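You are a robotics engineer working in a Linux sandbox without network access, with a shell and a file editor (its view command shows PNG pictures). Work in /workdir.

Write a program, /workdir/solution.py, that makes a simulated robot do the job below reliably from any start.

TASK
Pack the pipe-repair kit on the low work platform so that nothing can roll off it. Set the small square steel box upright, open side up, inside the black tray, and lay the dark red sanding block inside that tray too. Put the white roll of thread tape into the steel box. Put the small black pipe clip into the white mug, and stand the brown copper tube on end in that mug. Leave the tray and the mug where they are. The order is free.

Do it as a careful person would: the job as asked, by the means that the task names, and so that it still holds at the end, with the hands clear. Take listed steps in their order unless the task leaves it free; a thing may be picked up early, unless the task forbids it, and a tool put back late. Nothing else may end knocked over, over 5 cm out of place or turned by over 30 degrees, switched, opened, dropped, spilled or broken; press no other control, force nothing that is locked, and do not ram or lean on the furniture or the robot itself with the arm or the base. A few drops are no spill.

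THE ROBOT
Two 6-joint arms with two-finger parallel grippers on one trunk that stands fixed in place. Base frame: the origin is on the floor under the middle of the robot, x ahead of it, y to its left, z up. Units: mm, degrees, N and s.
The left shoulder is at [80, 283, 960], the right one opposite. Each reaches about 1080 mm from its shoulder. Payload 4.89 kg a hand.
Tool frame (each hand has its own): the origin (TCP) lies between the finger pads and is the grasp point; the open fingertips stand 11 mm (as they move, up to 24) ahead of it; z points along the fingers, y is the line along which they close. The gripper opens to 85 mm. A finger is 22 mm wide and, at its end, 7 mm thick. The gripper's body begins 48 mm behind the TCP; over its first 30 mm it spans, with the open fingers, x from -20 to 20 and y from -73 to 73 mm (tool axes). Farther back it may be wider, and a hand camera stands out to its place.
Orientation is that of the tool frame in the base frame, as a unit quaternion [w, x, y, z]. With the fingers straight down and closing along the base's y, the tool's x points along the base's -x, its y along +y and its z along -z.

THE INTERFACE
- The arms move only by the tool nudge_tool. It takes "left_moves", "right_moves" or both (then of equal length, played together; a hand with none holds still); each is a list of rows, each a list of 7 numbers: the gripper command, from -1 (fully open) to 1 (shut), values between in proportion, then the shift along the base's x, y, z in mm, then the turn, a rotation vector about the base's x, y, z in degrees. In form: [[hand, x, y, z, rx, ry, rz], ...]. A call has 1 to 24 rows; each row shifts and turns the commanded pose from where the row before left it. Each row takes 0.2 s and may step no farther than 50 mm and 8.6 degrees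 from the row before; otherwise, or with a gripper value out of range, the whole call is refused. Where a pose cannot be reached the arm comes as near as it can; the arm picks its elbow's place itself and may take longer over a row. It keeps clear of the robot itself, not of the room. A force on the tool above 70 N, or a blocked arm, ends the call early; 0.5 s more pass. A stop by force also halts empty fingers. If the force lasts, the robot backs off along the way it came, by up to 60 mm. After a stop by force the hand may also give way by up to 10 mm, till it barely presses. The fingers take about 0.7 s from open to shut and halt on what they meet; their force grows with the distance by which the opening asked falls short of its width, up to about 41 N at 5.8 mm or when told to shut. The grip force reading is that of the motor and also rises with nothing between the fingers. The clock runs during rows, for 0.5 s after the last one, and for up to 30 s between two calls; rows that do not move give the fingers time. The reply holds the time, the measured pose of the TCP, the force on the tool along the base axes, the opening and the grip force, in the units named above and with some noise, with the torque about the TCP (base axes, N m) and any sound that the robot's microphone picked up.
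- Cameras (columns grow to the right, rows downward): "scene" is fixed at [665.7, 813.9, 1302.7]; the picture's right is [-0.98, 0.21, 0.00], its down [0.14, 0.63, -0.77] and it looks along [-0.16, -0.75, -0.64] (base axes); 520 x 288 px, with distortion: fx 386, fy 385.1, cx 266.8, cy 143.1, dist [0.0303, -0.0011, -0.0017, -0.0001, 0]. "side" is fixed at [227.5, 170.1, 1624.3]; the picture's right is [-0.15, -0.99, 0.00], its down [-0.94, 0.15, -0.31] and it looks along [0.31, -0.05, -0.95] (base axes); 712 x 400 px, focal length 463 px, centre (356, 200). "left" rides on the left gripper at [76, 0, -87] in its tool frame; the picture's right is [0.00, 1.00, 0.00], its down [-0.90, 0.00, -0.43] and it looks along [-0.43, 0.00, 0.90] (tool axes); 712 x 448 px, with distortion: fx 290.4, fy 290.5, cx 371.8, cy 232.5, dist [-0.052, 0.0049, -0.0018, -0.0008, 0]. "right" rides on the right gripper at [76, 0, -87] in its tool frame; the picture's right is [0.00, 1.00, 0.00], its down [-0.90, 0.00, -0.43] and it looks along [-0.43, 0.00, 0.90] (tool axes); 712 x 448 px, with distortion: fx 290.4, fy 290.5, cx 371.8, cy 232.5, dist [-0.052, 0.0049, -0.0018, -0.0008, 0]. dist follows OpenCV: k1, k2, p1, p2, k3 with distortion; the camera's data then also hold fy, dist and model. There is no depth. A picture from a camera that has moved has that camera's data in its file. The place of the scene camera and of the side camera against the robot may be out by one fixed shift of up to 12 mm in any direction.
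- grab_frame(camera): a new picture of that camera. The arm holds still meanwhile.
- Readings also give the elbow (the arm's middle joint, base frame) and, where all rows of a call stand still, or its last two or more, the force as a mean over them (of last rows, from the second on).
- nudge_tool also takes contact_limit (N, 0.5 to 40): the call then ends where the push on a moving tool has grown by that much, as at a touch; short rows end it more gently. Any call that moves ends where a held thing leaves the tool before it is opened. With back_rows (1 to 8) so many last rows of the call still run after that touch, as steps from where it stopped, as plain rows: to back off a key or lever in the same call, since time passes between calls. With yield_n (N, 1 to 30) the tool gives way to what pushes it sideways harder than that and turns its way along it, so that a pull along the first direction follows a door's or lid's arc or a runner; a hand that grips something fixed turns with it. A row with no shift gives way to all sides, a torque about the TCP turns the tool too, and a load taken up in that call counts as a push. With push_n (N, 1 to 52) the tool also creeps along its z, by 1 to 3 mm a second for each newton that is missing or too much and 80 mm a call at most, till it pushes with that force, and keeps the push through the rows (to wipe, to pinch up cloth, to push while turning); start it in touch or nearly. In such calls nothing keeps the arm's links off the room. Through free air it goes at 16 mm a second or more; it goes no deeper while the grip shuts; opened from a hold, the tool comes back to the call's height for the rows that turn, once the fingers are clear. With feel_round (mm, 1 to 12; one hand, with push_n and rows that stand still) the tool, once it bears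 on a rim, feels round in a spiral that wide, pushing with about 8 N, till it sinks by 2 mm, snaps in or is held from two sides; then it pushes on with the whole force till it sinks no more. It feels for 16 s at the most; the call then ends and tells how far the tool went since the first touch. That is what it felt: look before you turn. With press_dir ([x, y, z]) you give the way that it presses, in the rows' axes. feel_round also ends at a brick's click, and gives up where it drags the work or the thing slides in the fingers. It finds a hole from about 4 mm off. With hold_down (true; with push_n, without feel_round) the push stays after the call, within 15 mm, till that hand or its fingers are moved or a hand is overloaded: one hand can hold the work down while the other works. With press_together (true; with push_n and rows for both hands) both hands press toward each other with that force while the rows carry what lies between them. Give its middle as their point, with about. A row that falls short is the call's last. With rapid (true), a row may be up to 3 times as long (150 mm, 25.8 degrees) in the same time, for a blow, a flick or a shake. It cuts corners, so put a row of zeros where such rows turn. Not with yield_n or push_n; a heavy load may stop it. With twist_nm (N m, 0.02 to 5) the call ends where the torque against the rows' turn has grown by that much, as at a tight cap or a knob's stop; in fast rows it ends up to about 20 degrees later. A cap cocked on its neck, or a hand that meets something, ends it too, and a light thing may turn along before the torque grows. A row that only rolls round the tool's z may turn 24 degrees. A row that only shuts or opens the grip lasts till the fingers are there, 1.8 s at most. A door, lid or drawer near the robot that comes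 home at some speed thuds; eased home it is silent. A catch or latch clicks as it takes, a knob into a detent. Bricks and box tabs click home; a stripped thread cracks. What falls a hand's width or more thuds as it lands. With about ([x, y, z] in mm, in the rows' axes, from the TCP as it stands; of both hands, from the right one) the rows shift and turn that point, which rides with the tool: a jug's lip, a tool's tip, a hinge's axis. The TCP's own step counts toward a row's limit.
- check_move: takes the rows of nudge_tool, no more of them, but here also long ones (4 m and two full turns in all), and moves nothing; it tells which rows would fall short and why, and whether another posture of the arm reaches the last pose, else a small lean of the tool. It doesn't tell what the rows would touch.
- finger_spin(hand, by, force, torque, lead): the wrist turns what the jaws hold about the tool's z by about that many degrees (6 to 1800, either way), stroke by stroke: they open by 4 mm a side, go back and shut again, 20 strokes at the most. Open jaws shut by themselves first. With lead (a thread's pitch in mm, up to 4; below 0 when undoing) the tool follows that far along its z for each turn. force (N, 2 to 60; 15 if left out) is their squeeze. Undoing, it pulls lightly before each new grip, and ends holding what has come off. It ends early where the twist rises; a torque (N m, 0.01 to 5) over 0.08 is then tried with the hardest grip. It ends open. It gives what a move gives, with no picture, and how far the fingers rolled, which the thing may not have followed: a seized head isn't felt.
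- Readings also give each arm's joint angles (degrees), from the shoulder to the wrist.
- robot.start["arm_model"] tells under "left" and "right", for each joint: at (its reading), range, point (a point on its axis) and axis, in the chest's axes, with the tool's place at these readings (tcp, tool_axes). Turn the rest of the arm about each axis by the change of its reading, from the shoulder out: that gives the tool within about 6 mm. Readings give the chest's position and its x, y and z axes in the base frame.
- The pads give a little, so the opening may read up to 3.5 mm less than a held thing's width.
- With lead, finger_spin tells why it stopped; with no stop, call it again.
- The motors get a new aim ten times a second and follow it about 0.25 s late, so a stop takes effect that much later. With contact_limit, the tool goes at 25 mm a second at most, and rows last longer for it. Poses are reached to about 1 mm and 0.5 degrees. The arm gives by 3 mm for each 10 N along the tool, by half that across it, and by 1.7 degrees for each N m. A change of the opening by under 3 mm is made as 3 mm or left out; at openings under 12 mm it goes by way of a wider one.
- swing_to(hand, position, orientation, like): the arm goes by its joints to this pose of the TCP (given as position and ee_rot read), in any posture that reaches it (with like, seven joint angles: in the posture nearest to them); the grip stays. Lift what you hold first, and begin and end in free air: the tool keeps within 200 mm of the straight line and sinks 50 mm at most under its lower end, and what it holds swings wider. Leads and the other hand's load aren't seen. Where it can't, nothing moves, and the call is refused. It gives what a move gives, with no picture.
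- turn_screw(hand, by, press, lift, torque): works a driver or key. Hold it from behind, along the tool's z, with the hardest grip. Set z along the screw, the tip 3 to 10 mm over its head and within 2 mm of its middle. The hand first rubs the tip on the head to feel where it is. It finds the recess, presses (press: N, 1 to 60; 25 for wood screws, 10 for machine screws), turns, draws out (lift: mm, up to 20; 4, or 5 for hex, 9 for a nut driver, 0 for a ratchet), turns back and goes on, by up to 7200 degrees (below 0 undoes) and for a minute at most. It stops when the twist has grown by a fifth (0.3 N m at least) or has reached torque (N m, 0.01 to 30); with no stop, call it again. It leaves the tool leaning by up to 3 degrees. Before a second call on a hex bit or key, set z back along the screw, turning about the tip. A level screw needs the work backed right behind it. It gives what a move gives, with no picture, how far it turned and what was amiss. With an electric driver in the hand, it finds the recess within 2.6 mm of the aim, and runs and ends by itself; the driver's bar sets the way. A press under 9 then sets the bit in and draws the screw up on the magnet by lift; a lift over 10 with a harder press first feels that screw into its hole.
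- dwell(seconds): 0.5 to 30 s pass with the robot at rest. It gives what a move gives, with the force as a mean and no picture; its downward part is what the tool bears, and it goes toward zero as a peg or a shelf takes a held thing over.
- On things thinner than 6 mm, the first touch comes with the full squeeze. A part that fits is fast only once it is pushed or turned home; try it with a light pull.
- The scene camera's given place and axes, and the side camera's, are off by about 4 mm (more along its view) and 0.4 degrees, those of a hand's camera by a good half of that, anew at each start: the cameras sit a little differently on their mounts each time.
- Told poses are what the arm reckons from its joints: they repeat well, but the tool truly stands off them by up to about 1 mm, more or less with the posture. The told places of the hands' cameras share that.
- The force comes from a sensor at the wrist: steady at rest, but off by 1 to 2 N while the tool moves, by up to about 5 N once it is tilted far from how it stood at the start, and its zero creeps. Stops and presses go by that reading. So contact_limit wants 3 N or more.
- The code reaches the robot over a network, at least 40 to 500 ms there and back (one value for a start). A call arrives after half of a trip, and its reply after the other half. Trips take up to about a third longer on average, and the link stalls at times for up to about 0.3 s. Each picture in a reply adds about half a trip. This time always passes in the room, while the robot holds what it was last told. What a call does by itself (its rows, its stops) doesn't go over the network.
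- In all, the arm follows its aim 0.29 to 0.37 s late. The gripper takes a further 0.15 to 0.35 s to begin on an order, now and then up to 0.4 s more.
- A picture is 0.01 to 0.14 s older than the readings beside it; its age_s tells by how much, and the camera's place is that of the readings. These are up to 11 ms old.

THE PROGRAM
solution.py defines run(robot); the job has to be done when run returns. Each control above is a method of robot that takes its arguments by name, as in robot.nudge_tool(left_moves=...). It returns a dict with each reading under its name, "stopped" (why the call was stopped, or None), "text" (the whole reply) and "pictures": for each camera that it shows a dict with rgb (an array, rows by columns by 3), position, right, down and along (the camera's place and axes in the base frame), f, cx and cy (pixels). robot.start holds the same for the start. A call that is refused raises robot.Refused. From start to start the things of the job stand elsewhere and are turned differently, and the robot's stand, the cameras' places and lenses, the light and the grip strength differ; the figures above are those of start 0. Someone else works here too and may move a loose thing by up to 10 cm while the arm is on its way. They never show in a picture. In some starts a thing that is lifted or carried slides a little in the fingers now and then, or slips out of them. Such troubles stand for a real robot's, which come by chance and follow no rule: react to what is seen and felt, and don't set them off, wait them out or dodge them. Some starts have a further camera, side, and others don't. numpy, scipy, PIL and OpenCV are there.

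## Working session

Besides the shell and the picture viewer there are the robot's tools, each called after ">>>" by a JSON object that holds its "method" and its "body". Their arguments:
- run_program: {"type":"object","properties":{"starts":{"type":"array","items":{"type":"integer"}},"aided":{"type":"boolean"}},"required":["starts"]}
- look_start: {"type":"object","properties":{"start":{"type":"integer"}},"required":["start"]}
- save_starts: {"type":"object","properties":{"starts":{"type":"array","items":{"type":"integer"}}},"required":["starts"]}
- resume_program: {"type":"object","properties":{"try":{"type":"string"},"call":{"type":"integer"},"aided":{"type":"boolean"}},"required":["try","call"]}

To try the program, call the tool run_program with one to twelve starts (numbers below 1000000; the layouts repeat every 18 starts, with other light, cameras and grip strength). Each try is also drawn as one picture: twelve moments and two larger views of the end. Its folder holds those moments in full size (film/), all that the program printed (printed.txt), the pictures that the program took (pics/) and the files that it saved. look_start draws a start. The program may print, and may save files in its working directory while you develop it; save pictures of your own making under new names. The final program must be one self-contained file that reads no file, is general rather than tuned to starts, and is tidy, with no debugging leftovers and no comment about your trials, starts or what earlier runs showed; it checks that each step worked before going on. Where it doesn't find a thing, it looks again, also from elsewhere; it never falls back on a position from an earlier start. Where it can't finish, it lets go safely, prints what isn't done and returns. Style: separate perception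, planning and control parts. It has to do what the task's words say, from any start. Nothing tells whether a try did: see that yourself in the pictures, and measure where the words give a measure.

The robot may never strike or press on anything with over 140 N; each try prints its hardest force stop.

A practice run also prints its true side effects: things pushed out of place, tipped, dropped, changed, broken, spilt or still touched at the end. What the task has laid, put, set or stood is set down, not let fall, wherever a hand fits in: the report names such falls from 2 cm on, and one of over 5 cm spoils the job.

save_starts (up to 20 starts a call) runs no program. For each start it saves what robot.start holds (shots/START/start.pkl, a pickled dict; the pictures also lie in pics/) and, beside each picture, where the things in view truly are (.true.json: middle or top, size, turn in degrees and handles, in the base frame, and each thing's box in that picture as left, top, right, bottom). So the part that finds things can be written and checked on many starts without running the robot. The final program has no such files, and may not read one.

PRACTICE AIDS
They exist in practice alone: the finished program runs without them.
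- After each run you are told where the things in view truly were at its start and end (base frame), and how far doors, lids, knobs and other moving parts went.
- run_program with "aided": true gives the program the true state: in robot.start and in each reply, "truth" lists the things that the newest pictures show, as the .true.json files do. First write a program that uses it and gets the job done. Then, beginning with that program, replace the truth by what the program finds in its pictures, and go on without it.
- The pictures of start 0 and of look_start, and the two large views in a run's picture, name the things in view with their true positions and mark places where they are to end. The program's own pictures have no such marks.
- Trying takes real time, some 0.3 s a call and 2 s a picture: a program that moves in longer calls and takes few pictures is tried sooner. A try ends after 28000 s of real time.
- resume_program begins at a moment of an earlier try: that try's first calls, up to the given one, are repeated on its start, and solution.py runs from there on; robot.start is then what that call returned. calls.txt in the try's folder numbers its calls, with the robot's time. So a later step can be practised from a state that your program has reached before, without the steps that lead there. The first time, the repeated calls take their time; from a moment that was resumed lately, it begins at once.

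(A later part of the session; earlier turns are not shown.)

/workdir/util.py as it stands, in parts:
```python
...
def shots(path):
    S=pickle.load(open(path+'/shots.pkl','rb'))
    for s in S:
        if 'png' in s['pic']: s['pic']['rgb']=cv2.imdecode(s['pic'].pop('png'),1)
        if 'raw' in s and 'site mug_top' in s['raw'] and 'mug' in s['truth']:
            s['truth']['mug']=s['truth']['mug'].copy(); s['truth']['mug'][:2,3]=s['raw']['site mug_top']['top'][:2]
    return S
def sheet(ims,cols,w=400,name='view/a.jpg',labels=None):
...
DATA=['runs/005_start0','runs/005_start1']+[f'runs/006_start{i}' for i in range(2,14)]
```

```bash
cd /workdir; cat src/b_perc.py
```

```text
# ======================================================================================
# Perception: pictures
# ======================================================================================

def blur(image, sigma):
    return cv2.GaussianBlur(image, (0, 0), sigma)


def ramp(values, low, high):
    return np.clip((values - low) / (high - low), 0, 1)


def slopes(image):
    return cv2.Sobel(image, cv2.CV_32F, 1, 0, scale=1 / 8), cv2.Sobel(image, cv2.CV_32F, 0, 1, scale=1 / 8)


def sample(image, pixels, how=cv2.INTER_LINEAR):
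    """The image's values at a two-dimensional array of (column, row) places; zero outside it."""
    pixels = np.clip(pixels, -9, 9999).astype(np.float32)
    return cv2.remap(image, pixels, None, how)


def thin_edges(tones, faint):
    """Edges one pixel wide, each as the cosine and sine of twice its normal's angle."""
    gx, gy = (np.atleast_3d(g) for g in slopes(tones))
    cos, sin = (gx * gx - gy * gy).sum(-1), 2 * (gx * gy).sum(-1)
    power = np.hypot(cos, sin) + 1e-9
    angle = np.arctan2(sin, cos) / 2
    normal = np.dstack([np.cos(angle), np.sin(angle)])
    places = np.dstack(np.meshgrid(np.arange(power.shape[1]), np.arange(power.shape[0])))
    step = normal / np.abs(normal).max(-1, keepdims=True)
    crest = (power >= sample(power, places + step)) & (power > sample(power, places - step))
    weight = crest * np.linalg.norm(step, axis=-1) / (power + faint ** 2)
    return np.dstack([cos * weight, sin * weight]).astype(np.float32)


def likeness(name, tones):
    """How much each pixel looks like a thing, from its tones against those of the platform."""
    light, red, yellow = np.moveaxis(tones, -1, 0)
    warm = red + yellow
    if name == "block":
        return ramp(red - yellow, 0.15, 0.5)
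    if name == "tube":
        return ramp(warm, 0.1, 0.5) * ramp(-light, 0.2, 0.9) * ramp(yellow - red, -0.5, -0.3)
    if name == "tape":
        return ramp(-yellow, 0.04, 0.17) * ramp(light, -0.7, 0.0)
    if name == "box":
        return ramp(-warm, 0.0, 0.18) * ramp(light, -1.5, -0.9) * ramp(-light, -0.3, 0.1)
    if name == "mug":
        return ramp(-warm, -0.15, 0.1) * ramp(light, -1.2, 0.0)
    return ramp(-light, 0.3, 1.0) * ramp(-warm, -0.4, -0.1)


class View:
    """One picture of a hand's camera, with the parts masked that the hand itself hides."""

    def __init__(self, picture, tool, gap, mount, load=None):
        self.tool, self.gap = tool, gap
        self.axes = np.array([picture["right"], picture["down"], picture["along"]], float)
        self.eye = np.array(picture["position"], float) + tool[:3, :3] @ mount
        self.focal = np.array([picture["f"], picture.get("fy", picture["f"])])
        self.centre = np.array([picture["cx"], picture["cy"]])
        self.distortion = np.array(picture.get("dist", np.zeros(5)), float)
        log = np.log(blur(picture["rgb"].astype(np.float32), 0.8) + 8)
        self.tones = np.dstack([log.mean(-1), log[..., 0] - log[..., 1], log[..., 1] - log[..., 2]])
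        self.edges = thin_edges(self.tones * np.float32([1, 1.5, 1.5]), 0.035)
        self.white = None
        self.beside_fingers = self._free_of(finger_parts(gap))
        self.beside_load = self.beside_fingers * self._free_of([load_corners(load)] if load else [])
        self.load = load
        self._fields = {}

    def _free_of(self, parts):
        free = np.ones(self.tones.shape[:2], np.uint8)
        for corners in parts:
            pixels = self.project(apply(self.tool, corners))
            pixels = pixels[pixels[:, 0] > -999]
            if len(pixels) > 2:
                cv2.fillConvexPoly(free, cv2.convexHull(pixels.astype(np.int32)), 0)
        return cv2.erode(free, np.ones((9, 9), np.uint8), borderValue=0).astype(np.float32)

    def free(self, name=None):
        """Where the named thing can be seen."""
        return self.beside_fingers if self.load and self.load.name == name else self.beside_load

    def project(self, points):
        """The pixels of points; those far outside the field of view come out at -9999."""
        local = (points - self.eye) @ self.axes.T
        depth = np.maximum(local[..., 2], 1e-3)
        x, y = local[..., 0] / depth, local[..., 1] / depth
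        r2 = np.minimum(x * x + y * y, 9.0)
        k1, k2, p1, p2, k3 = self.distortion
        gain = 1 + r2 * (k1 + r2 * (k2 + r2 * k3))
        bent = np.stack([x * gain + 2 * p1 * x * y + p2 * (r2 + 2 * x * x),
                         y * gain + 2 * p2 * x * y + p1 * (r2 + 2 * y * y)], -1)
        return np.where((r2 < 6.0)[..., None], bent * self.focal + self.centre, -9999.0)

    def balance(self, platform, fallback):
        """Take the lit platform's tones as the measure for all others."""
        pixels = self.project(platform.grid(8.0, -15.0))
        seen = sample(self.tones, pixels)[sample(self.beside_load, pixels) > 0.99]
        self.white = fallback
        if len(seen) > 150 or fallback is None:
            seen = seen if len(seen) > 20 else self.tones[self.beside_load > 0]
            low, high = np.percentile(seen[:, 0], [60, 92])
            self.white = np.median(seen[(seen[:, 0] >= low) & (seen[:, 0] <= high)], axis=0)
        return self.white

    def likeness(self, name):
        return likeness(name, self.tones - self.white).astype(np.float32)

    def field(self, name, sigma):
        """Edges and slopes of a thing's likeness, blurred, and scaled to one on a clean outline."""
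        if (name, sigma) not in self._fields:
            layers = np.dstack([self.edges, *slopes(self.likeness(name))]) * self.free(name)[..., None]
            self._fields[name, sigma] = blur(layers, sigma) * np.float32(2.5 * sigma)
        return self._fields[name, sigma]


def finger_parts(gap):
    """Corners of convex parts, in the tool frame, that cover the gripper as its camera sees it."""
    tip, inner = tip_reach(gap), gap / 2
    parts = [np.array([(x, y, z) for x in (-20, 22) for y in (-45, 45) for z in (-50, -60)], float)]
    for side in (-1, 1):
        pad = [(x, y, z) for x in (-11, 11) for y in (inner, inner + 8) for z in (tip, tip - 38)]
        link = [(x, y, z) for x in (-14, 15) for y, z in
                ((inner + 3, tip - 38), (inner + 14, tip - 17), (inner + 33, tip - 48), (inner + 2, tip - 55))]
        crank = [(x, y, z) for x in (-14, 20) for y, z in
                 ((inner + 2, tip - 48), (inner + 33, tip - 48), (72, -66), (10, -66))]
        parts += [np.array(part, float) * [1, side, 1] for part in (pad, link, crank)]
    return parts


def load_corners(load):
    """Corners of a box round the thing in the hand, with room for it to have slid."""
    half = SIZE[load.name] / 2 + 4
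    along = np.linspace(-1, 1, 9)
    return apply(load.in_tool, np.array(list(itertools.product(along, (-1, 1), (-1, 1)))) * half)


def calibrate_mount(views):
    """The error of a camera's told place, in the tool frame, from where it shows the open fingertips."""
    inner = views[0].gap / 2
    run = np.linspace(0, 1, 12)[:, None]
    segments = [((-11, inner, -24), (-11, inner, 4), (0, -1, 0)),
                ((-6, inner, 11), (6, inner, 11), (0, -1, 0)),
                ((FINGER_CORNER[0], inner + 1.5, FINGER_CORNER[1]), (FINGER_CORNER[0], inner + 6, FINGER_CORNER[1]), (1, 0, 0)),
                ((11, inner + FINGER_BACK, -2), (11, inner + FINGER_BACK, 5), (0, 1, 0))]
    points = np.concatenate([(a + run * np.subtract(b, a)) * [1, side, 1] for a, b, _ in segments for side in (-1, 1)])
    tangents = np.concatenate([np.tile(unit(np.subtract(b, a)) * [1, side, 1], (len(run), 1))
                               for a, b, _ in segments for side in (-1, 1)])
    outward = np.concatenate([np.tile(np.multiply(out, [1, side, 1]), (len(run), 1))
                              for _, _, out in segments for side in (-1, 1)])
    view = views[0]
    normals = image_normals(view, view.tool, points, tangents, outward)
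    bright = np.mean([np.exp(v.tones[..., 0]) for v in views], axis=0).astype(np.float32)

    def score(offsets, sigma):
        field = np.dstack(slopes(blur(np.log(bright), sigma) + blur(bright, sigma) / bright.mean()))
        pixels = view.project(apply(view.tool, points - offsets[:, None, :]))
        return (sample(field, pixels) * normals).sum(-1).mean(-1)

    return search(score, np.full(3, 3.0), (4.0, 1.0))[0]

FINGER_CORNER=(9.9,9.9); FINGER_BACK=7.5

def search(score, spread, stages, rounds=5, count=240):
    """Maximise score(offsets, stage) round zero by the cross-entropy method, from coarse stages to fine."""
    random = np.random.default_rng(0)
    best, covariance = np.zeros(len(spread)), np.diag(spread ** 2)
    for stage in stages:
        for _ in range(rounds):
            offsets = random.multivariate_normal(best, covariance, count, method="eigh")
            offsets[0] = best
            scores = score(offsets, stage)
            order = np.argsort(-scores)
            best, top = offsets[order[0]], scores[order[0]]
            deviations = offsets[order[:count // 8]] - best
            covariance = 0.8 * deviations.T @ deviations / len(deviations) + 0.05 * covariance
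        covariance = covariance + np.diag(spread ** 2) / 50
    return best, float(top)


# ======================================================================================
# Perception: outlines of the things, and fitting them to pictures
# ======================================================================================

Outline = namedtuple("Outline", "points tangents outward edge_weight border_weight")

CLIP_SHAPE = [(-13, -12.5), (13, -12.5), (12, 12), (10, 12), (10, -7.5), (-10, -7.5), (-10, 12), (-12, 12)]


def footprint(name):
    """The corners, anticlockwise, of the loops that bound a thing seen from above; holes run clockwise."""
    half = SIZE[name] / 2
    if name == "clip":
        return [np.c_[CLIP_SHAPE, np.zeros(len(CLIP_SHAPE))]]
    if name == "tape":
        return [ring(half[0], 40), ring(TAPE_HOLE / 2, 20)[::-1]]
    if name == "mug":
        return [ring(half[0], 60)]
    return [np.array([(-1, -1, 0), (1, -1, 0), (1, 1, 0), (-1, 1, 0)]) * half]


def loop_points(corners, spacing):
    """Points, tangents and outward normals along a closed loop."""
    points, tangents = [], []
    for a, b in zip(corners, np.roll(corners, -1, axis=0)):
        count = max(int(round(np.linalg.norm(b - a) / spacing)), 1)
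        points += [a + (b - a) * (i + 0.5) / count for i in range(count)]
        tangents += [unit(b - a)] * count
    return np.array(points), np.array(tangents), np.cross(tangents, UP)


def outline(name, pose, eye):
    """The edges of a thing, in its own frame, that are seen from the eye, and which of them border it."""
    eye = apply(inverse(pose), eye[None])[0]
    half = SIZE[name] / 2
    if name == "tube":
        points, tangents, walls = (np.roll(v, 1, axis=1) for v in loop_points(ring(half[1], 24), 99.0))
        axis, reach = np.array([1.0, 0.0, 0.0]), half[0]
    else:
        spacing = max(2.0, half[0] / 12)
        points, tangents, walls = map(np.concatenate, zip(*(loop_points(c, spacing) for c in footprint(name))))
        axis, reach = UP, half[2]
    parts = []
    for end in (1, -1):
        at = points + end * reach * axis
        cap_seen = end * (eye @ axis) > reach
        wall_seen = ((eye - at) * walls).sum(-1) > 0
        keep = wall_seen | cap_seen
        if name == "mug":
            keep &= end > 0
        if name == "tape" and not cap_seen:
            keep &= (points * walls).sum(-1) > 0
        border = wall_seen != cap_seen
        outward = walls + end * axis
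        parts.append((at[keep], tangents[keep], outward[keep], np.full(keep.sum(), 1.0 if cap_seen else 0.7), border[keep] * 1.0))
    if name == "tube":
        lateral = eye * [0, 1, 1]
        towards = min(half[1] / np.linalg.norm(lateral), 0.99)
        for side in (1, -1):
            normal = towards * unit(lateral) + side * np.sqrt(1 - towards ** 2) * np.cross(axis, unit(lateral))
            at = np.linspace(-0.97, 0.97, 30)[:, None] * reach * axis + half[1] * normal
            parts.append((at, np.tile(axis, (30, 1)), np.tile(normal, (30, 1)), np.ones(30), np.ones(30)))
    return Outline(*map(np.concatenate, zip(*parts)))


def image_normals(view, pose, points, tangents, outward):
    """The outward normals of edges as they lie in a picture."""
    here = view.project(apply(pose, points))
    along = unit(view.project(apply(pose, points + 0.5 * tangents)) - here)
    normals = along[:, ::-1] * [1, -1]
    away = view.project(apply(pose, points + 0.5 * outward)) - here
    return normals * np.where((normals * away).sum(-1) < 0, -1, 1)[:, None]


Match = namedtuple("Match", "pose score seen")
COLOUR_WEIGHT = {"block": 1.5, "tube": 1.0, "tape": 0.7, "box": 0.5, "mug": 0.0, "tray": 0.7, "clip": 1.0}


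class Matcher:
    """Scores poses of a thing, all near one pose, by how well its outline lies on a picture's edges."""

    def __init__(self, name, pose, view, softness, hidden_by=None):
        shape = outline(name, pose, view.eye)
        places = apply(pose, shape.points)
        seen = sample(view.free(name), view.project(places)[None])[0] > 0.99
        for other, other_pose in (hidden_by or {}).items():
            seen &= ~hidden(places, view.eye, other, other_pose)
        nx, ny = image_normals(view, pose, shape.points, shape.tangents, shape.outward)[seen].T
        edge, border = shape.edge_weight[seen], shape.border_weight[seen] * COLOUR_WEIGHT[name]
        self.weights = np.stack([edge * (nx * nx - ny * ny), edge * 2 * nx * ny, -border * nx, -border * ny], -1)
        self.total = edge.sum() + border.sum()
        self.view, self.points, self.seen = view, shape.points[seen], seen.mean()
        scale = view.focal[0] / np.linalg.norm(pose[:3, 3] - view.eye)
        self.field = view.field(name, float(np.clip(np.round(softness * scale * 2) / 2, 1.0, 12.0)))

    def __call__(self, poses):
        if not len(self.points):
            return np.zeros(len(poses))
        return (sample(self.field, self.view.project(apply(poses, self.points))) * self.weights).sum((1, 2))


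def hidden(points, eye, name, pose):
    """Which points lie behind a thing, seen from the eye."""
    ray = points[:, None] + np.linspace(3, 170, 24)[:, None] * unit(eye - points)[:, None]
    return (surface_distance(name, pose, ray) < 0.5).any(1)


def fit(name, pose, views, spread, axes=np.eye(4), hidden_by=None):
    """Refine a pose. Spread gives the doubt in shift and turn along the given axes; zero holds one fixed."""
    spread = np.array(spread, float)
    pivot = shift(*pose[:3, 3] - axes[:3, 3]) @ axes
    local = inverse(pivot) @ pose
    matchers = {}

    def score(offsets, softness):
        poses = pivot @ motions(offsets) @ local
        if softness not in matchers:
            matchers[softness] = [Matcher(name, poses[0], view, softness, hidden_by) for view in views]
        return sum(m(poses) for m in matchers[softness]) / max(sum(m.total for m in matchers[softness]), 1.0)

    stages = [s for s in (6.0, 3.0) if s < spread[:3].max() * 1.1] + [1.5, 0.7]
    offset, best = search(score, spread, stages, rounds=4, count=160)
    seen = max(m.seen for m in matchers[stages[-1]])
    return Match((pivot @ motions(offset[None]) @ local)[0], best, seen)


# ======================================================================================
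# Perception: the platform, and searching it for things
# ======================================================================================

class Patch:
    """A level rectangle in the room."""

    def __init__(self, pose, length, width):
        self.pose, self.half = pose, np.array([length, width]) / 2

    @property
    def z(self):
        return float(self.pose[2, 3])

    def grid(self, cell, margin=0.0, above=0.0):
        x, y = np.meshgrid(*(np.arange(-h - margin, h + margin, cell) for h in self.half))
        return apply(self.pose, np.dstack([x, y, np.full_like(x, above)]))

    def inset(self, points):
        """How far inside its edge points lie."""
        return -box_distance(apply(inverse(self.pose), np.atleast_2d(points))[:, :2], self.half)


def agreement(views, points, cell):
    """How alike the pictures' textures are where they show these points: high where a surface is there."""
    textures = []
    for view in views:
        pixels = view.project(points)
        light = sample(blur(view.tones[..., 0], cell / 3.5), pixels)
        free = cv2.erode(sample(view.free(), pixels), np.ones((5, 5), np.uint8))
        texture = (light - blur(light, 2.0)) * free
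        textures.append((texture / np.sqrt(blur(texture ** 2, 3.0) + 0.03 ** 2), free))
    pairs = list(itertools.combinations(textures, 2))
    total = sum(blur(a * b, 3.0) for (a, _), (b, _) in pairs)
    return total / np.maximum(sum(a * b for (_, a), (_, b) in pairs), 1.0)


def find_platform(views):
    """The work platform: the level plane in front of the robot on which the pictures agree most widely."""
    room = Patch(level((680, 0, 0), 0), 900, 1400)

    def area(z, cell):
        return ramp(agreement(views, room.grid(cell, above=z), cell), 0.3, 0.7).sum()

    z = max(np.arange(380, 760, 6.0), key=lambda z: area(z, 6.0))
    z = max(np.arange(z - 6, z + 6.1, 1.0), key=lambda z: area(z, 3.0))
    points = room.grid(3.0, above=z)
    flat = ndimage.binary_opening(blur(agreement(views, points, 3.0), 1.5) > 0.5, np.ones((9, 9)))
    labels, count = ndimage.label(ndimage.binary_dilation(flat, iterations=8))
    if not count:
        return None
    sizes = ndimage.sum(flat, labels, range(1, count + 1))
    flat &= np.isin(labels, 1 + np.flatnonzero(sizes > 0.25 * sizes.max()))
    centre, (length, width), yaw = cv2.minAreaRect(points[flat][:, :2].astype(np.float32))
    if length < width:
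        length, width, yaw = width, length, yaw + 90
    return Patch(level((*centre, z), wrap(yaw - 90, 180) + 90), length, width) if width > 150 else None


def templates(name, yaw, cell):
    """Kernels for a thing seen from above: its colour against its surroundings, and its top edges."""
    half = SIZE[name] / 2
    radius = int((np.hypot(*half[:2]) + 14) / cell)
    loops = footprint("tape" if name == "tape" else "mug" if name == "mug" else name)
    inside = np.zeros((2 * radius + 1,) * 2, np.uint8)
    corners = [apply(turn(z=yaw), loop) for loop in loops]
    cv2.fillPoly(inside, [np.round((c[:, :2] / cell + radius) * 16).astype(np.int32) for c in corners], 1, shift=4)
    if name == "clip":
        inside = cv2.dilate(inside, np.ones((3, 3), np.uint8))
    away = ndimage.distance_transform_edt(1 - inside) * cell
    around = (away > 3) & (away < 12)
    colour = inside / inside.sum() - around / around.sum()
    edges = np.zeros(inside.shape + (2,))
    points, _, normals = map(np.concatenate, zip(*(loop_points(c, cell / 2) for c in corners)))
    columns, rows = np.round(points[:, :2] / cell + radius).astype(int).T
    nx, ny = normals[:, 0], normals[:, 1]
    np.add.at(edges, (rows, columns), np.stack([nx * nx - ny * ny, 2 * nx * ny], -1) / len(points))
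    return np.dstack([colour * COLOUR_WEIGHT[name], edges]).astype(np.float32)


YAW_STEPS = {"tray": range(0, 180, 5), "block": range(0, 180, 10), "box": range(0, 90, 6),
             "tube": range(0, 180, 3), "clip": range(0, 360, 20), "tape": [0], "mug": [0]}


def candidates(name, views, area, count):
    """The likeliest poses of a thing that lies on this level patch, best first."""
    cell = 1.5 if name in ("clip", "tape") else 2.0
    height = SIZE[name][2]
    points = area.grid(cell, SIZE[name][0] / 2 + 10, height / 2 if name in ("tube", "clip") else height)
    layers, cover = 0.0, 0.0
    for view in views:
        pixels = view.project(points)
        sight = unit(view.eye - points)[..., 2]
        weight = (cv2.erode(sample(view.free(), pixels), np.ones((3, 3), np.uint8)) * sight ** 4).astype(np.float32)
        edges = thin_edges(sample(view.tones, pixels) * np.float32([1, 1.5, 1.5]), 0.05)
        layers = layers + np.dstack([sample(view.likeness(name), pixels), blur(edges, 1.2) * 3]) * weight[..., None]
        cover = cover + weight
    layers = (layers / (cover[..., None] + 0.02)).astype(np.float32)
    maps = np.array([sum(cv2.filter2D(layers[..., i], -1, kernel[..., i], borderType=cv2.BORDER_CONSTANT) for i in range(3))
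                     for kernel in (templates(name, yaw, cell) for yaw in YAW_STEPS[name])])
    best = maps.max(0)
    best[area.inset(points.reshape(-1, 3)).reshape(best.shape) < 0] = -9
    found = []
    for _ in range(count):
        row, column = np.unravel_index(best.argmax(), best.shape)
        yaw = YAW_STEPS[name][maps[:, row, column].argmax()] + heading(area.pose[:3, 0])
        found.append((level((*points[row, column, :2], area.z + height / 2), yaw), float(best[row, column])))
        cv2.circle(best, (int(column), int(row)), int(max(SIZE[name][1] / 2, 20) / cell), -9, -1)
    return found
```

```bash
cd /workdir; cat src/c_arm.py src/e_ctl.py src/collect.py
```

```text
# ======================================================================================
# Planning: what the arms can reach and what is in their way
# ======================================================================================

ArmState = namedtuple("ArmState", "spare roll links")
Load = namedtuple("Load", "name in_tool")


class Arm:
    """Closed-form kinematics of one arm in its elbow-up posture."""

    ROLL_LIMIT = 168.0
    SIDE_TILT_LIMIT = 62.0     # keeps the wrist away from its singular posture

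    def __init__(self, model, chest):
        point = np.array(model["point"]) + chest
        tcp, tool_z = np.array(model["tcp"]) + chest, np.array(model["tool_axes"][2])
        across = np.array(model["axis"][1])

        def length(a, b):
            return np.linalg.norm(np.cross(b - a, across))

        self.shoulder = point[0]
        self.upper, self.fore = length(point[1], point[3]), length(point[3], point[4])
        self.tool = (tcp - point[5]) @ tool_z
        wrist = tcp - self.tool * tool_z
        self.side = (wrist - self.shoulder) @ across
        self.knuckle = length(point[4], wrist)

    def solve(self, poses):
        """For each pose: the spare reach (negative where a limit is passed), the wrist's roll
        and points on the lower links."""
        y, z = poses[:, :3, 1], poses[:, :3, 2]
        wrist = poses[:, :3, 3] - self.tool * z
        rel = wrist - self.shoulder
        radius = np.maximum(np.hypot(rel[:, 0], rel[:, 1]), abs(self.side) + 1)
        azimuth = np.arctan2(rel[:, 1], rel[:, 0]) - np.arcsin(self.side / radius)
        across = np.stack([-np.sin(azimuth), np.cos(azimuth), 0 * azimuth], -1)
        knuckle_axis = unit(np.cross(z, across))
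        knuckle = wrist - self.knuckle * knuckle_axis
        fore_end = knuckle - self.side * across
        span = fore_end - self.shoulder
        stretch = np.linalg.norm(span, axis=-1)
        zero = np.cross(knuckle_axis, z)
        roll = np.degrees(np.arctan2((np.cross(zero, y) * z).sum(-1), (zero * y).sum(-1)))
        side_tilt = np.degrees(np.arcsin(np.clip((z * across).sum(-1), -1, 1)))
        spare = np.min([self.upper + self.fore - 8 - stretch, stretch - 260,
                        2 * (self.ROLL_LIMIT - np.abs(roll)),
                        2 * (self.SIDE_TILT_LIMIT - np.abs(side_tilt))], axis=0)
        links = np.stack([wrist, knuckle, (knuckle + fore_end) / 2, fore_end,
                          fore_end - 100 * unit(span)], 1)
        return ArmState(spare, roll, links)

    def line(self, start, goal, fractions):
        """Poses on the straight way to a goal; the tool rolls the way round that its wrist allows."""
        z0, z1 = start[:3, 2], goal[:3, 2]
        swing = unit(np.cross(z0, z1)) * angle_between(z0, z1)
        rest = inverse(turn(*swing) @ start) @ goal
        twist = heading(rest[:3, 0])
        rolls = self.solve(np.array([start, goal])).roll
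        twist += 360 * round((rolls[1] - rolls[0] - twist) / 360)
        t = np.asarray(fractions, float)[:, None]
        poses = motions(t * np.r_[0, 0, 0, swing]) @ start @ motions(t * np.r_[0, 0, 0, 0, 0, twist])
        poses[:, :3, 3] = start[:3, 3] + t * (goal[:3, 3] - start[:3, 3])
        return poses

    def extent(self, start, goal):
        """The length of that way and the angle turned on it."""
        poses = self.line(start, goal, np.linspace(0, 1, 5))
        angle = sum(np.linalg.norm(rotation_between(a, b)) for a, b in zip(poses, poses[1:]))
        return distance(start, goal), angle

    def sweep(self, waypoints):
        """Closely spaced poses along a path."""
        parts = []
        for start, goal in zip(waypoints, waypoints[1:]):
            length, angle = self.extent(start, goal)
            parts.append(self.line(start, goal, np.linspace(0, 1, 2 + int(max(length / 15, angle / 6)))))
        return np.concatenate(parts)


def hand_spheres(gap):
    """The gripper with its camera as spheres (x, y, z, radius) in the tool frame."""
    tip, inner = tip_reach(gap), gap / 2
    outer = inner + PAD_THICKNESS
    profile = [(inner, tip), (outer, tip), (inner, tip - 10), (outer, tip - 10), (outer + 1, tip - 20),
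               (inner + 18, tip - 32), (inner + 27, tip - 43), (inner + 32, tip - 52)]
    spheres = [(x, side * y, z, 0.0) for y, z in profile for side in (-1, 1)
               for x in np.linspace(-0.5, 0.5, 4) * PAD_WIDTH]
    spheres += [(0, y, -66, 22) for y in (-52, -26, 0, 26, 52)]
    spheres += [(0, side * (inner + 14), -42, 18) for side in (-1, 1)]
    spheres += [(0, 0, z, 45) for z in (-110, -150, -190)]
    spheres += [(52, 0, -105, 25), (80, -10, -100, 30), (80, 10, -100, 30)]
    return np.array(spheres, float)


def load_spheres(load):
    """The thing in the hand as spheres in the tool frame."""
    half = SIZE[load.name] / 2
    if load.name == "tube":
        radius = half[1]
        points = np.linspace(radius - half[0], half[0] - radius, 16)[:, None] * [1.0, 0.0, 0.0]
    else:
        radius = 0.0
        rim = ring(half[0], 16) if load.name == "tape" else frame_points(half[0], half[1], 6)
        points = np.concatenate([rim + z * UP for z in (-half[2], half[2])] + [[-half[2] * UP]])
    return np.c_[apply(load.in_tool, points), np.full(len(points), radius)]


def ring(radius, count):
    angles = np.linspace(0, 2 * np.pi, count, endpoint=False)
    return radius * np.stack([np.cos(angles), np.sin(angles), 0 * angles], -1)


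def frame_points(half_x, half_y, per_side):
    t = np.linspace(-1, 1, per_side)
    return np.array([p for s in t for e in (-1, 1) for p in ((s * half_x, e * half_y, 0), (e * half_x, s * half_y, 0))])


def cylinder_distance(radial, axial, radius, half_length):
    return box_distance(np.stack([radial, axial], -1), np.array([radius, half_length]))


def box_distance(points, half):
    beyond = np.abs(points) - half
    return np.linalg.norm(np.maximum(beyond, 0), axis=-1) + np.minimum(beyond.max(-1), 0)


def surface_distance(name, pose, points):
    """Signed distance from points to a thing. The tray is hollow, and the mug may have its handle anywhere."""
    p = (points - pose[:3, 3]) @ pose[:3, :3]
    half = SIZE[name] / 2
    radial = np.hypot(p[..., 0], p[..., 1])
    if name == "tube":
        return cylinder_distance(np.hypot(p[..., 1], p[..., 2]), p[..., 0], half[1], half[0])
    if name == "tape":
        return cylinder_distance(radial, p[..., 2], half[0], half[2])
    if name == "mug":
        return np.minimum(cylinder_distance(radial, p[..., 2], half[0], half[2]),
                          cylinder_distance(radial, p[..., 2] + 4, MUG_HANDLE_REACH, half[2] - 8))
    if name == "tray":
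        hollow = box_distance(p[..., :2], half[:2] - TRAY_WALL)
        return np.maximum(box_distance(p, half), -hollow)
    return box_distance(p, half)


def clearance(arm, poses, gap, things, load=None):
    """For each tool pose, the least distance from hand, wrist and load to the given things."""
    spheres = hand_spheres(gap)
    if load:
        spheres = np.concatenate([spheres, load_spheres(load)])
    links = arm.solve(poses).links
    centres = np.concatenate([apply(poses, spheres[:, :3]), links], 1)
    radii = np.r_[spheres[:, 3], np.full(links.shape[1], 60.0)]
    least = np.full(len(poses), 999.0)
    for name, pose in things.items():
        least = np.minimum(least, (surface_distance(name, pose, centres) - radii).min(1))
    return least


def lowest_point(arm, poses, gap, load=None):
    """For each tool pose, the height of the lowest point of hand, wrist and load."""
    spheres = hand_spheres(gap)
    if load:
        spheres = np.concatenate([spheres, load_spheres(load)])
    hand = (apply(poses, spheres[:, :3])[..., 2] - spheres[:, 3]).min(1)
    return np.minimum(hand, arm.solve(poses).links[..., 2].min(1) - 60.0)


def at_height(pose, z):
    return shift(z=max(z - pose[2, 3], 0.0)) @ pose


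def plan_route(arm, start, goal, gap, things, ground, load=None):
    """The lowest path up, across and down that stays in reach and clear of the things."""
    margin = 14.0
    low = max(start[2, 3], goal[2, 3])
    for rise, pull in itertools.product(range(-1, 18), (0.0, 50.0, 120.0)):
        a, b = (start, goal) if rise < 0 else (at_height(start, low + 20 * rise), at_height(goal, low + 20 * rise))
        across = [a, b]
        if pull:
            middle = arm.line(a, b, [0.5])[0]
            across.insert(1, shift(*pull * unit((arm.shoulder - middle[:3, 3]) * [1, 1, 0])) @ middle)
        path = [start] + across + [goal]
        if arm.solve(arm.sweep(path)).spare.min() < min(arm.solve(start[None]).spare[0] - 2, -2):
            continue
        poses = arm.sweep(across)
        if (clearance(arm, poses, gap, things, load).min() > margin
                and lowest_point(arm, poses, gap, load).min() > ground + margin):
            return path[1:]
    return None


# ======================================================================================
# Control
# ======================================================================================

class Touched(Trouble):
    """A guarded move met something."""


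class Rig:
    """The robot with its newest readings."""

    def __init__(self, robot):
        self.robot = robot
        self.readings = robot.start
        chest = np.array(robot.start["chest position"])
        self.hands = [Hand(self, side, Arm(robot.start["arm_model"][side], chest)) for side in ("left", "right")]

    def call(self, tool, **arguments):
        try:
            reply = getattr(self.robot, tool)(**arguments)
        except self.robot.Refused as refusal:
            raise Trouble(f"{tool} was refused: {refusal}") from refusal
        if "left_position" in reply:
            self.readings = reply
        return reply


class Hand:
    """One arm with its gripper and camera."""

    MAX_ROWS, MAX_SHIFT, MAX_TURN = 24, 48.0, 8.2

    def __init__(self, rig, side, arm):
        self.rig, self.side, self.arm = rig, side, arm
        self.command = -1.0
        self.load = None
        self.mount = np.zeros(3)    # correction of the camera's told place, in the tool frame

    @property
    def pose(self):
        w, x, y, z = self.rig.readings[f"{self.side}_ee_rot"]
        pose = shift(*self.rig.readings[f"{self.side}_position"])
        pose[:3, :3] = Rotation.from_quat([x, y, z, w]).as_matrix()
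        return pose

    @property
    def gap(self):
        return float(self.rig.readings[f"{self.side}_finger_gap"])

    def look(self):
        picture = self.rig.call("grab_frame", camera=self.side)["pictures"][self.side]
        return View(picture, self.pose, self.gap, self.mount, self.load)

    def set_gap(self, gap):
        self.command = float(np.clip(1 - 2 * gap / FULL_GAP, -1, 1))
        self._nudge([[self.command] + [0.0] * 6] * 3)

    def move(self, waypoints, step=MAX_SHIFT, contact_limit=None):
        """Go along straight lines, gathering and losing speed gently; step is the most for one row."""
        poses = [self.pose]
        for goal in waypoints:
            length, angle = self.arm.extent(poses[-1], goal)
            count = int(np.ceil(max(length / step, angle / self.MAX_TURN, 1e-6)))
            speeds = np.r_[0.5, np.ones(count - 1), 0.5] if step > 12 and count > 1 else np.ones(count)
            if length > 0.15 or angle > 0.1:
                poses += list(self.arm.line(poses[-1], goal, np.cumsum(speeds) / speeds.sum()))
        rows = [[self.command, *(b - a)[:3, 3].tolist(), *rotation_between(a, b).tolist()]
                for a, b in zip(poses, poses[1:])]
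        options = {"contact_limit": contact_limit} if contact_limit else {}
        for first in range(0, len(rows), self.MAX_ROWS):
            self._nudge(rows[first:first + self.MAX_ROWS], **options)
        if distance(self.pose, poses[-1]) > 6 or np.linalg.norm(rotation_between(self.pose, poses[-1])) > 3:
            raise Trouble(f"the {self.side} hand fell short of its aim")

    def _nudge(self, rows, **options):
        stopped = self.rig.call("nudge_tool", **{f"{self.side}_moves": rows}, **options)["stopped"]
        if stopped and "as much as was asked" in stopped:
            raise Touched(f"the {self.side} hand met something")
        if stopped:
            raise Trouble(stopped)


import pickle
class View:
    def __init__(s,picture,tool,gap,mount,load): s.d=dict(pic=picture,tool=tool,gap=gap)
NAMES={'steel back box':'box','abrasive block':'block','thread tape roll':'tape','20 mm black clip':'clip','tarnished copper pipe':'tube','patterned mug':'mug','paperwork tray':'tray'}
def run(robot):
    rig=Rig(robot); L,R=rig.hands; TR={}; shots=[]; raw={}
    def upd(rep):
        tr=rep.get('truth') or []
        for t in tr:
            raw[t['name']+('' if 'centre' in t else '_top')]=t
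            if 'centre' in t and t['name'] in NAMES:
                n=NAMES[t['name']]; c=np.array(t['centre'],float)
                if n=='mug': c[:2]-=17.7*np.array([np.cos(np.radians(t['yaw'])),np.sin(np.radians(t['yaw']))])
                TR[n]=level(c,t['yaw'])
    upd(robot.start); call=rig.call
    def call2(tool,**a):
        rep=call(tool,**a); upd(rep); return rep
    rig.call=call2
    def shot(h,tag): v=h.look(); shots.append(dict(v.d,tag=tag,side=h.side,truth=dict(TR),raw=dict(raw)))
    def go(h,goal):
        path=plan_route(h.arm,h.pose,goal,h.gap,TR,569)
        if path is None: print('no route',goal[:3,3]); return False
        h.move(path); return True
    park={L:level([420,520,930],0)@FINGERS_DOWN,R:level([480,-450,930],0)@FINGERS_DOWN}
    for h,pts in ((L,[(690,270),(510,230)]),(R,[(600,-150),(780,-170)])):
        for x,y in pts: go(h,level([x,y,930],0)@FINGERS_DOWN); shot(h,'over')
        go(h,park[h])
    c=np.mean([TR[n][:3,3] for n in ('box','block','tape','tray','mug','tube','clip') if n in TR],0)
    if 'hop-up platform' in raw: c=np.array(raw['hop-up platform']['centre']); yaw=raw['hop-up platform']['yaw']
    else: c=np.array([640,50,0.]); yaw=-60
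    P=level([c[0],c[1],569],yaw+90)
    def views(h,target,D,base,ahead,tag,pref):
        best=None
        for H in (D,D+30,D+60,D+100):
            for yw in range(-180,180,15):
                T=level(target,yw)@shift(76-ahead*H,0,H-87)@FINGERS_DOWN
                ps=np.array([T@shift(y=-base/2),T@shift(y=base/2)])
                if h.arm.solve(ps).spare.min()<3 or clearance(h.arm,ps,85,TR).min()<20: continue
                s=abs(wrap(yw-pref))+(H-D)
                if best is None or s<best[0]: best=(s,ps)
        if best is None: print('no view',tag); return
        for p in best[1]:
            if go(h,p): shot(h,tag)
    rng=np.random.default_rng(int(robot.start['left_position'][0]*10))
    for h,sts,names in ((L,[(280,-25),(95,25)],['mug','tray','box']),(R,[(-95,-25),(-280,25)],['block','tape','clip','tube'])):
        for u,v in sts:
            go(h,P@shift(v-10,u,380-87)@FINGERS_DOWN); shot(h,'survey')
        for n in names:
            top=TR[n][:3,3]+UP*SIZE[n][2]/2+np.r_[rng.uniform(-4,4,2),0]
            D,b,a={'mug':(180,50,.05),'tray':(300,110,.2),'tube':(280,110,.2),'clip':(160,70,.2)}.get(n,(190,80,.2))
            views(h,top,D,b,a,n,rng.uniform(-40,70))
            if n in('box','block','tape','clip','tube'):
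                for yw in sorted(heading(TR[n][:3,0])+np.arange(-360,361,180 if n in('block','tube') else 90),key=lambda a:abs(a-20)):
                    T=level(top+[0,0,55],yw)@FINGERS_DOWN
                    if h.arm.solve(T[None]).spare[0]>2 and clearance(h.arm,T[None],85,TR)[0]>15:
                        if go(h,T): shot(h,'pre '+n)
                        break
        go(h,park[h])
    for s in shots:
        s['pic']=dict(s['pic']); s['pic']['png']=cv2.imencode('.png',s['pic'].pop('rgb'))[1]
    pickle.dump(shots,open('shots.pkl','wb'))
```

```bash
cd /workdir; cat util.py pdev.py t3.py t4.py; cat devlib.py
```

```text
import pickle, json, glob, os, numpy as np, cv2
def load(s):
    return pickle.load(open(f'shots/{s}/start.pkl','rb'))
def truth(s):
    T={}
    for f in sorted(glob.glob(f'shots/{s}/pics/*.true.json')):
        for t in json.load(open(f))['things']:
            T[t['name']+('' if 'centre' in t else '_top')]=t
    return T
def project(p,P):
    P=np.asarray(P,float); d=P-p['position']
    z=d@p['along']; x=d@p['right']/z; y=d@p['down']/z
    k1,k2,p1,p2,k3=p.get('dist',np.zeros(5)); r2=x*x+y*y
    g=1+r2*(k1+r2*(k2+r2*k3))
    xd=x*g+2*p1*x*y+p2*(r2+2*x*x); yd=y*g+p1*(r2+2*y*y)+2*p2*x*y
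    return np.stack([p['f']*xd+p['cx'],p.get('fy',p['f'])*yd+p['cy']],-1)
def ortho(p,c,z,half,res,yaw=0):
    a=np.arange(-half,half,res)+res/2
    u,v=np.meshgrid(a,-a); ca,sa=np.cos(np.radians(yaw)),np.sin(np.radians(yaw))
    P=np.stack([c[0]+u*ca-v*sa,c[1]+u*sa+v*ca,np.full_like(u,z)],-1)
    q=project(p,P).astype(np.float32)
    return cv2.remap(p['rgb'],q[...,0],q[...,1],cv2.INTER_CUBIC)
def grid(im,half,res,step=10):
    im=im.copy(); n=im.shape[0]
    for a in np.arange(-(half//step)*step,half+.1,step):
        for b in np.arange(-(half//step)*step,half+.1,step):
            cv2.circle(im,(int((a+half)/res),int((b+half)/res)),1,(0,255,255) if a or b else (0,255,0),-1)
    return im
def shots(path):
    S=pickle.load(open(path+'/shots.pkl','rb'))
    for s in S:
        if 'png' in s['pic']: s['pic']['rgb']=cv2.imdecode(s['pic'].pop('png'),1)
        if 'raw' in s and 'site mug_top' in s['raw'] and 'mug' in s['truth']:
            s['truth']['mug']=s['truth']['mug'].copy(); s['truth']['mug'][:2,3]=s['raw']['site mug_top']['top'][:2]
    return S
def sheet(ims,cols,w=400,name='view/a.jpg',labels=None):
    out=[]
    for i,im in enumerate(ims):
        if im.ndim==2: im=np.dstack([im]*3)
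        if im.dtype!=np.uint8: im=np.clip(im*255,0,255).astype(np.uint8)
        im=cv2.resize(im,(w,int(round(im.shape[0]*w/im.shape[1]))),interpolation=cv2.INTER_AREA if im.shape[1]>w else cv2.INTER_CUBIC).copy()
        if labels: cv2.putText(im,str(labels[i]),(3,14),0,0.45,(0,255,0),1)
        out.append(im)
    H=max(o.shape[0] for o in out); out=[np.pad(o,((0,H-o.shape[0]),(0,0),(0,0))) for o in out]
    while len(out)%cols: out.append(out[0]*0)
    cv2.imwrite(name,np.vstack([np.hstack(out[i:i+cols]) for i in range(0,len(out),cols)])[...,::-1],[1,90])
DATA=['runs/005_start0','runs/005_start1']+[f'runs/006_start{i}' for i in range(2,14)]
from util import *
import time,sys
for f in ('a_base','b_perc','c_arm'): exec(open(f'src/{f}.py').read())
np.set_printoptions(precision=2,suppress=True,linewidth=200)
def mk(s,mount=np.zeros(3)):
    v=View(s['pic'],s['tool'],s['gap'],mount,s.get('load')); v.rgb=s['pic']['rgb']; return v
def draw(v,name,pose,col=(0,255,0),im=None):
    im=v.rgb.copy() if im is None else im
    o=outline(name,pose,v.eye)
    for q in v.project(apply(pose,o.points)): cv2.circle(im,(int(round(q[0])),int(round(q[1]))),0,col,-1)
    return im
def crop(v,im,pose,mm):
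    q=v.project(pose[:3,3][None])[0]; r=int(mm*v.focal[0]/np.linalg.norm(pose[:3,3]-v.eye))
    return cv2.getRectSubPix(im,(2*r,2*r),(float(q[0]//1)+.5,float(q[1]//1)+.5))
from pdev import *
out={}
ims=[]
for r in DATA:
    S=shots(r); t=time.time()
    mount={sd:calibrate_mount([mk(s) for s in S if s['side']==sd and s['tag']=='over']) for sd in('left','right')}
    m2={sd:calibrate_mount([mk(s) for s in S if s['side']==sd and s['tag']!='over']) for sd in('left','right')}
    V=[mk(s,mount[s['side']]) for s in S if s['tag']=='over']
    t=time.time(); P=find_platform(V); hp=S[-1]['raw']['hop-up platform']
    print(r[5:],mount['left'],mount['right'],'d',m2['left']-mount['left'],m2['right']-mount['right'],P.pose[:3,3]-[*hp['centre'][:2],569],P.half*2,round(heading(P.pose[:3,0]),1),round(time.time()-t,1))
    out[r]=(mount,P.pose,P.half)
    if len(ims)<2: ims.append((V[0].rgb*(.5+.5*V[0].free()[...,None])).astype(np.uint8))
pickle.dump(out,open('cal.pkl','wb')); sheet(ims,2,600)
from pdev import *
ims=[]
for r in [DATA[i] for i in (3,8,9)]:
    S=shots(r)
    mount={sd:calibrate_mount([mk(s) for s in S if s['side']==sd and s['tag']=='over']) for sd in('left','right')}
    V=[mk(s,mount[s['side']]) for s in S if s['tag']=='over']
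    room = Patch(level((680, 0, 0), 0), 900, 1400)
    zs=np.arange(380,760,6.); a=np.array([ramp(agreement(V, room.grid(6., above=z), 6.), 0.3, 0.7).sum() for z in zs]); print(zs[np.argsort(-a)[:6]],np.sort(-a)[:6])
    g=room.grid(3.,above=569.)
    ims+=[agreement(V,g,3.).T,agreement(V[:2],g,3.).T,agreement(V[2:],g,3.).T,agreement(V,room.grid(6.,above=569.),6.).T]
sheet(ims,4,400)
import numpy as np, pickle, json
from scipy.spatial.transform import Rotation as Rot
DOWN=np.array([[-1.,0,0],[0,1,0],[0,0,-1]])
def Rz(a): return Rot.from_euler('z',a,degrees=True).as_matrix()
def Ry(a): return Rot.from_euler('y',a,degrees=True).as_matrix()
class Dev:
    def __init__(s,robot):
        s.r=robot; s.last=robot.start; s.grip={'left':-1,'right':-1}; s.n=0; s.shots=[]
        s.T={}; s.upd(robot.start)
    def upd(s,rep):
        if 'left_position' in rep: s.last=rep
        t=rep.get('truth')
        if t:
            for x in (t['things'] if isinstance(t,dict) and 'things' in t else t):
                if isinstance(x,dict): s.T[x['name']+('' if 'centre' in x else '_top')]=x
        return rep
    def pose(s,h):
        q=s.last[h+'_ee_rot']
        return np.array(s.last[h+'_position'],float),Rot.from_quat([q[1],q[2],q[3],q[0]]).as_matrix()
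    def rows(s,h,p,R,step=45,g=None):
        p0,R0=s.pose(h); R=R0 if R is None else R
        d=np.array(p)-p0; w=Rot.from_matrix(R@R0.T).as_rotvec(degrees=True)
        n=int(max(1,np.ceil(np.linalg.norm(d)/step),np.ceil(np.linalg.norm(w)/8)))
        return [[s.grip[h] if g is None else g,*map(float,d/n),*map(float,w/n)]]*n
    def move(s,h,p,R=None,step=45,**kw):
        rows=s.rows(h,p,R,step)
        for i in range(0,len(rows),24):
            rep=s.upd(s.r.nudge_tool(**{h+'_moves':rows[i:i+24]},**kw))
            if rep['stopped']: print('STOP',rep['stopped']); break
        return rep
    def jaw(s,h,gap,n=3):
        s.grip[h]=float(np.clip(1-2*gap/85,-1,1))
        return s.upd(s.r.nudge_tool(**{h+'_moves':[[s.grip[h],0,0,0,0,0,0]]*n}))
    def shot(s,c,tag=''):
        rep=s.upd(s.r.grab_frame(camera=c)); p=rep['pictures'][c]
        s.shots.append(dict(tag=tag,cam=c,pic=p,read={k:v for k,v in s.last.items() if k not in('pictures','text','arm_model')},truth=dict(s.T)))
        return rep
    def save(s): pickle.dump(s.shots,open('shots.pkl','wb'))
```

```bash
cd /workdir; cat > t5.py <<'E'
from pdev import *
ims=[];lab=[]
for r in [DATA[i] for i in (3,8)]:
    S=shots(r)
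    for s in S:
        if s['tag'] in('over','survey'): ims.append(s['pic']['rgb']); lab.append(s['tag']+' '+s['side'])
sheet(ims,4,480,labels=lab)
E
python t5.py
```

```text
(no output)
```

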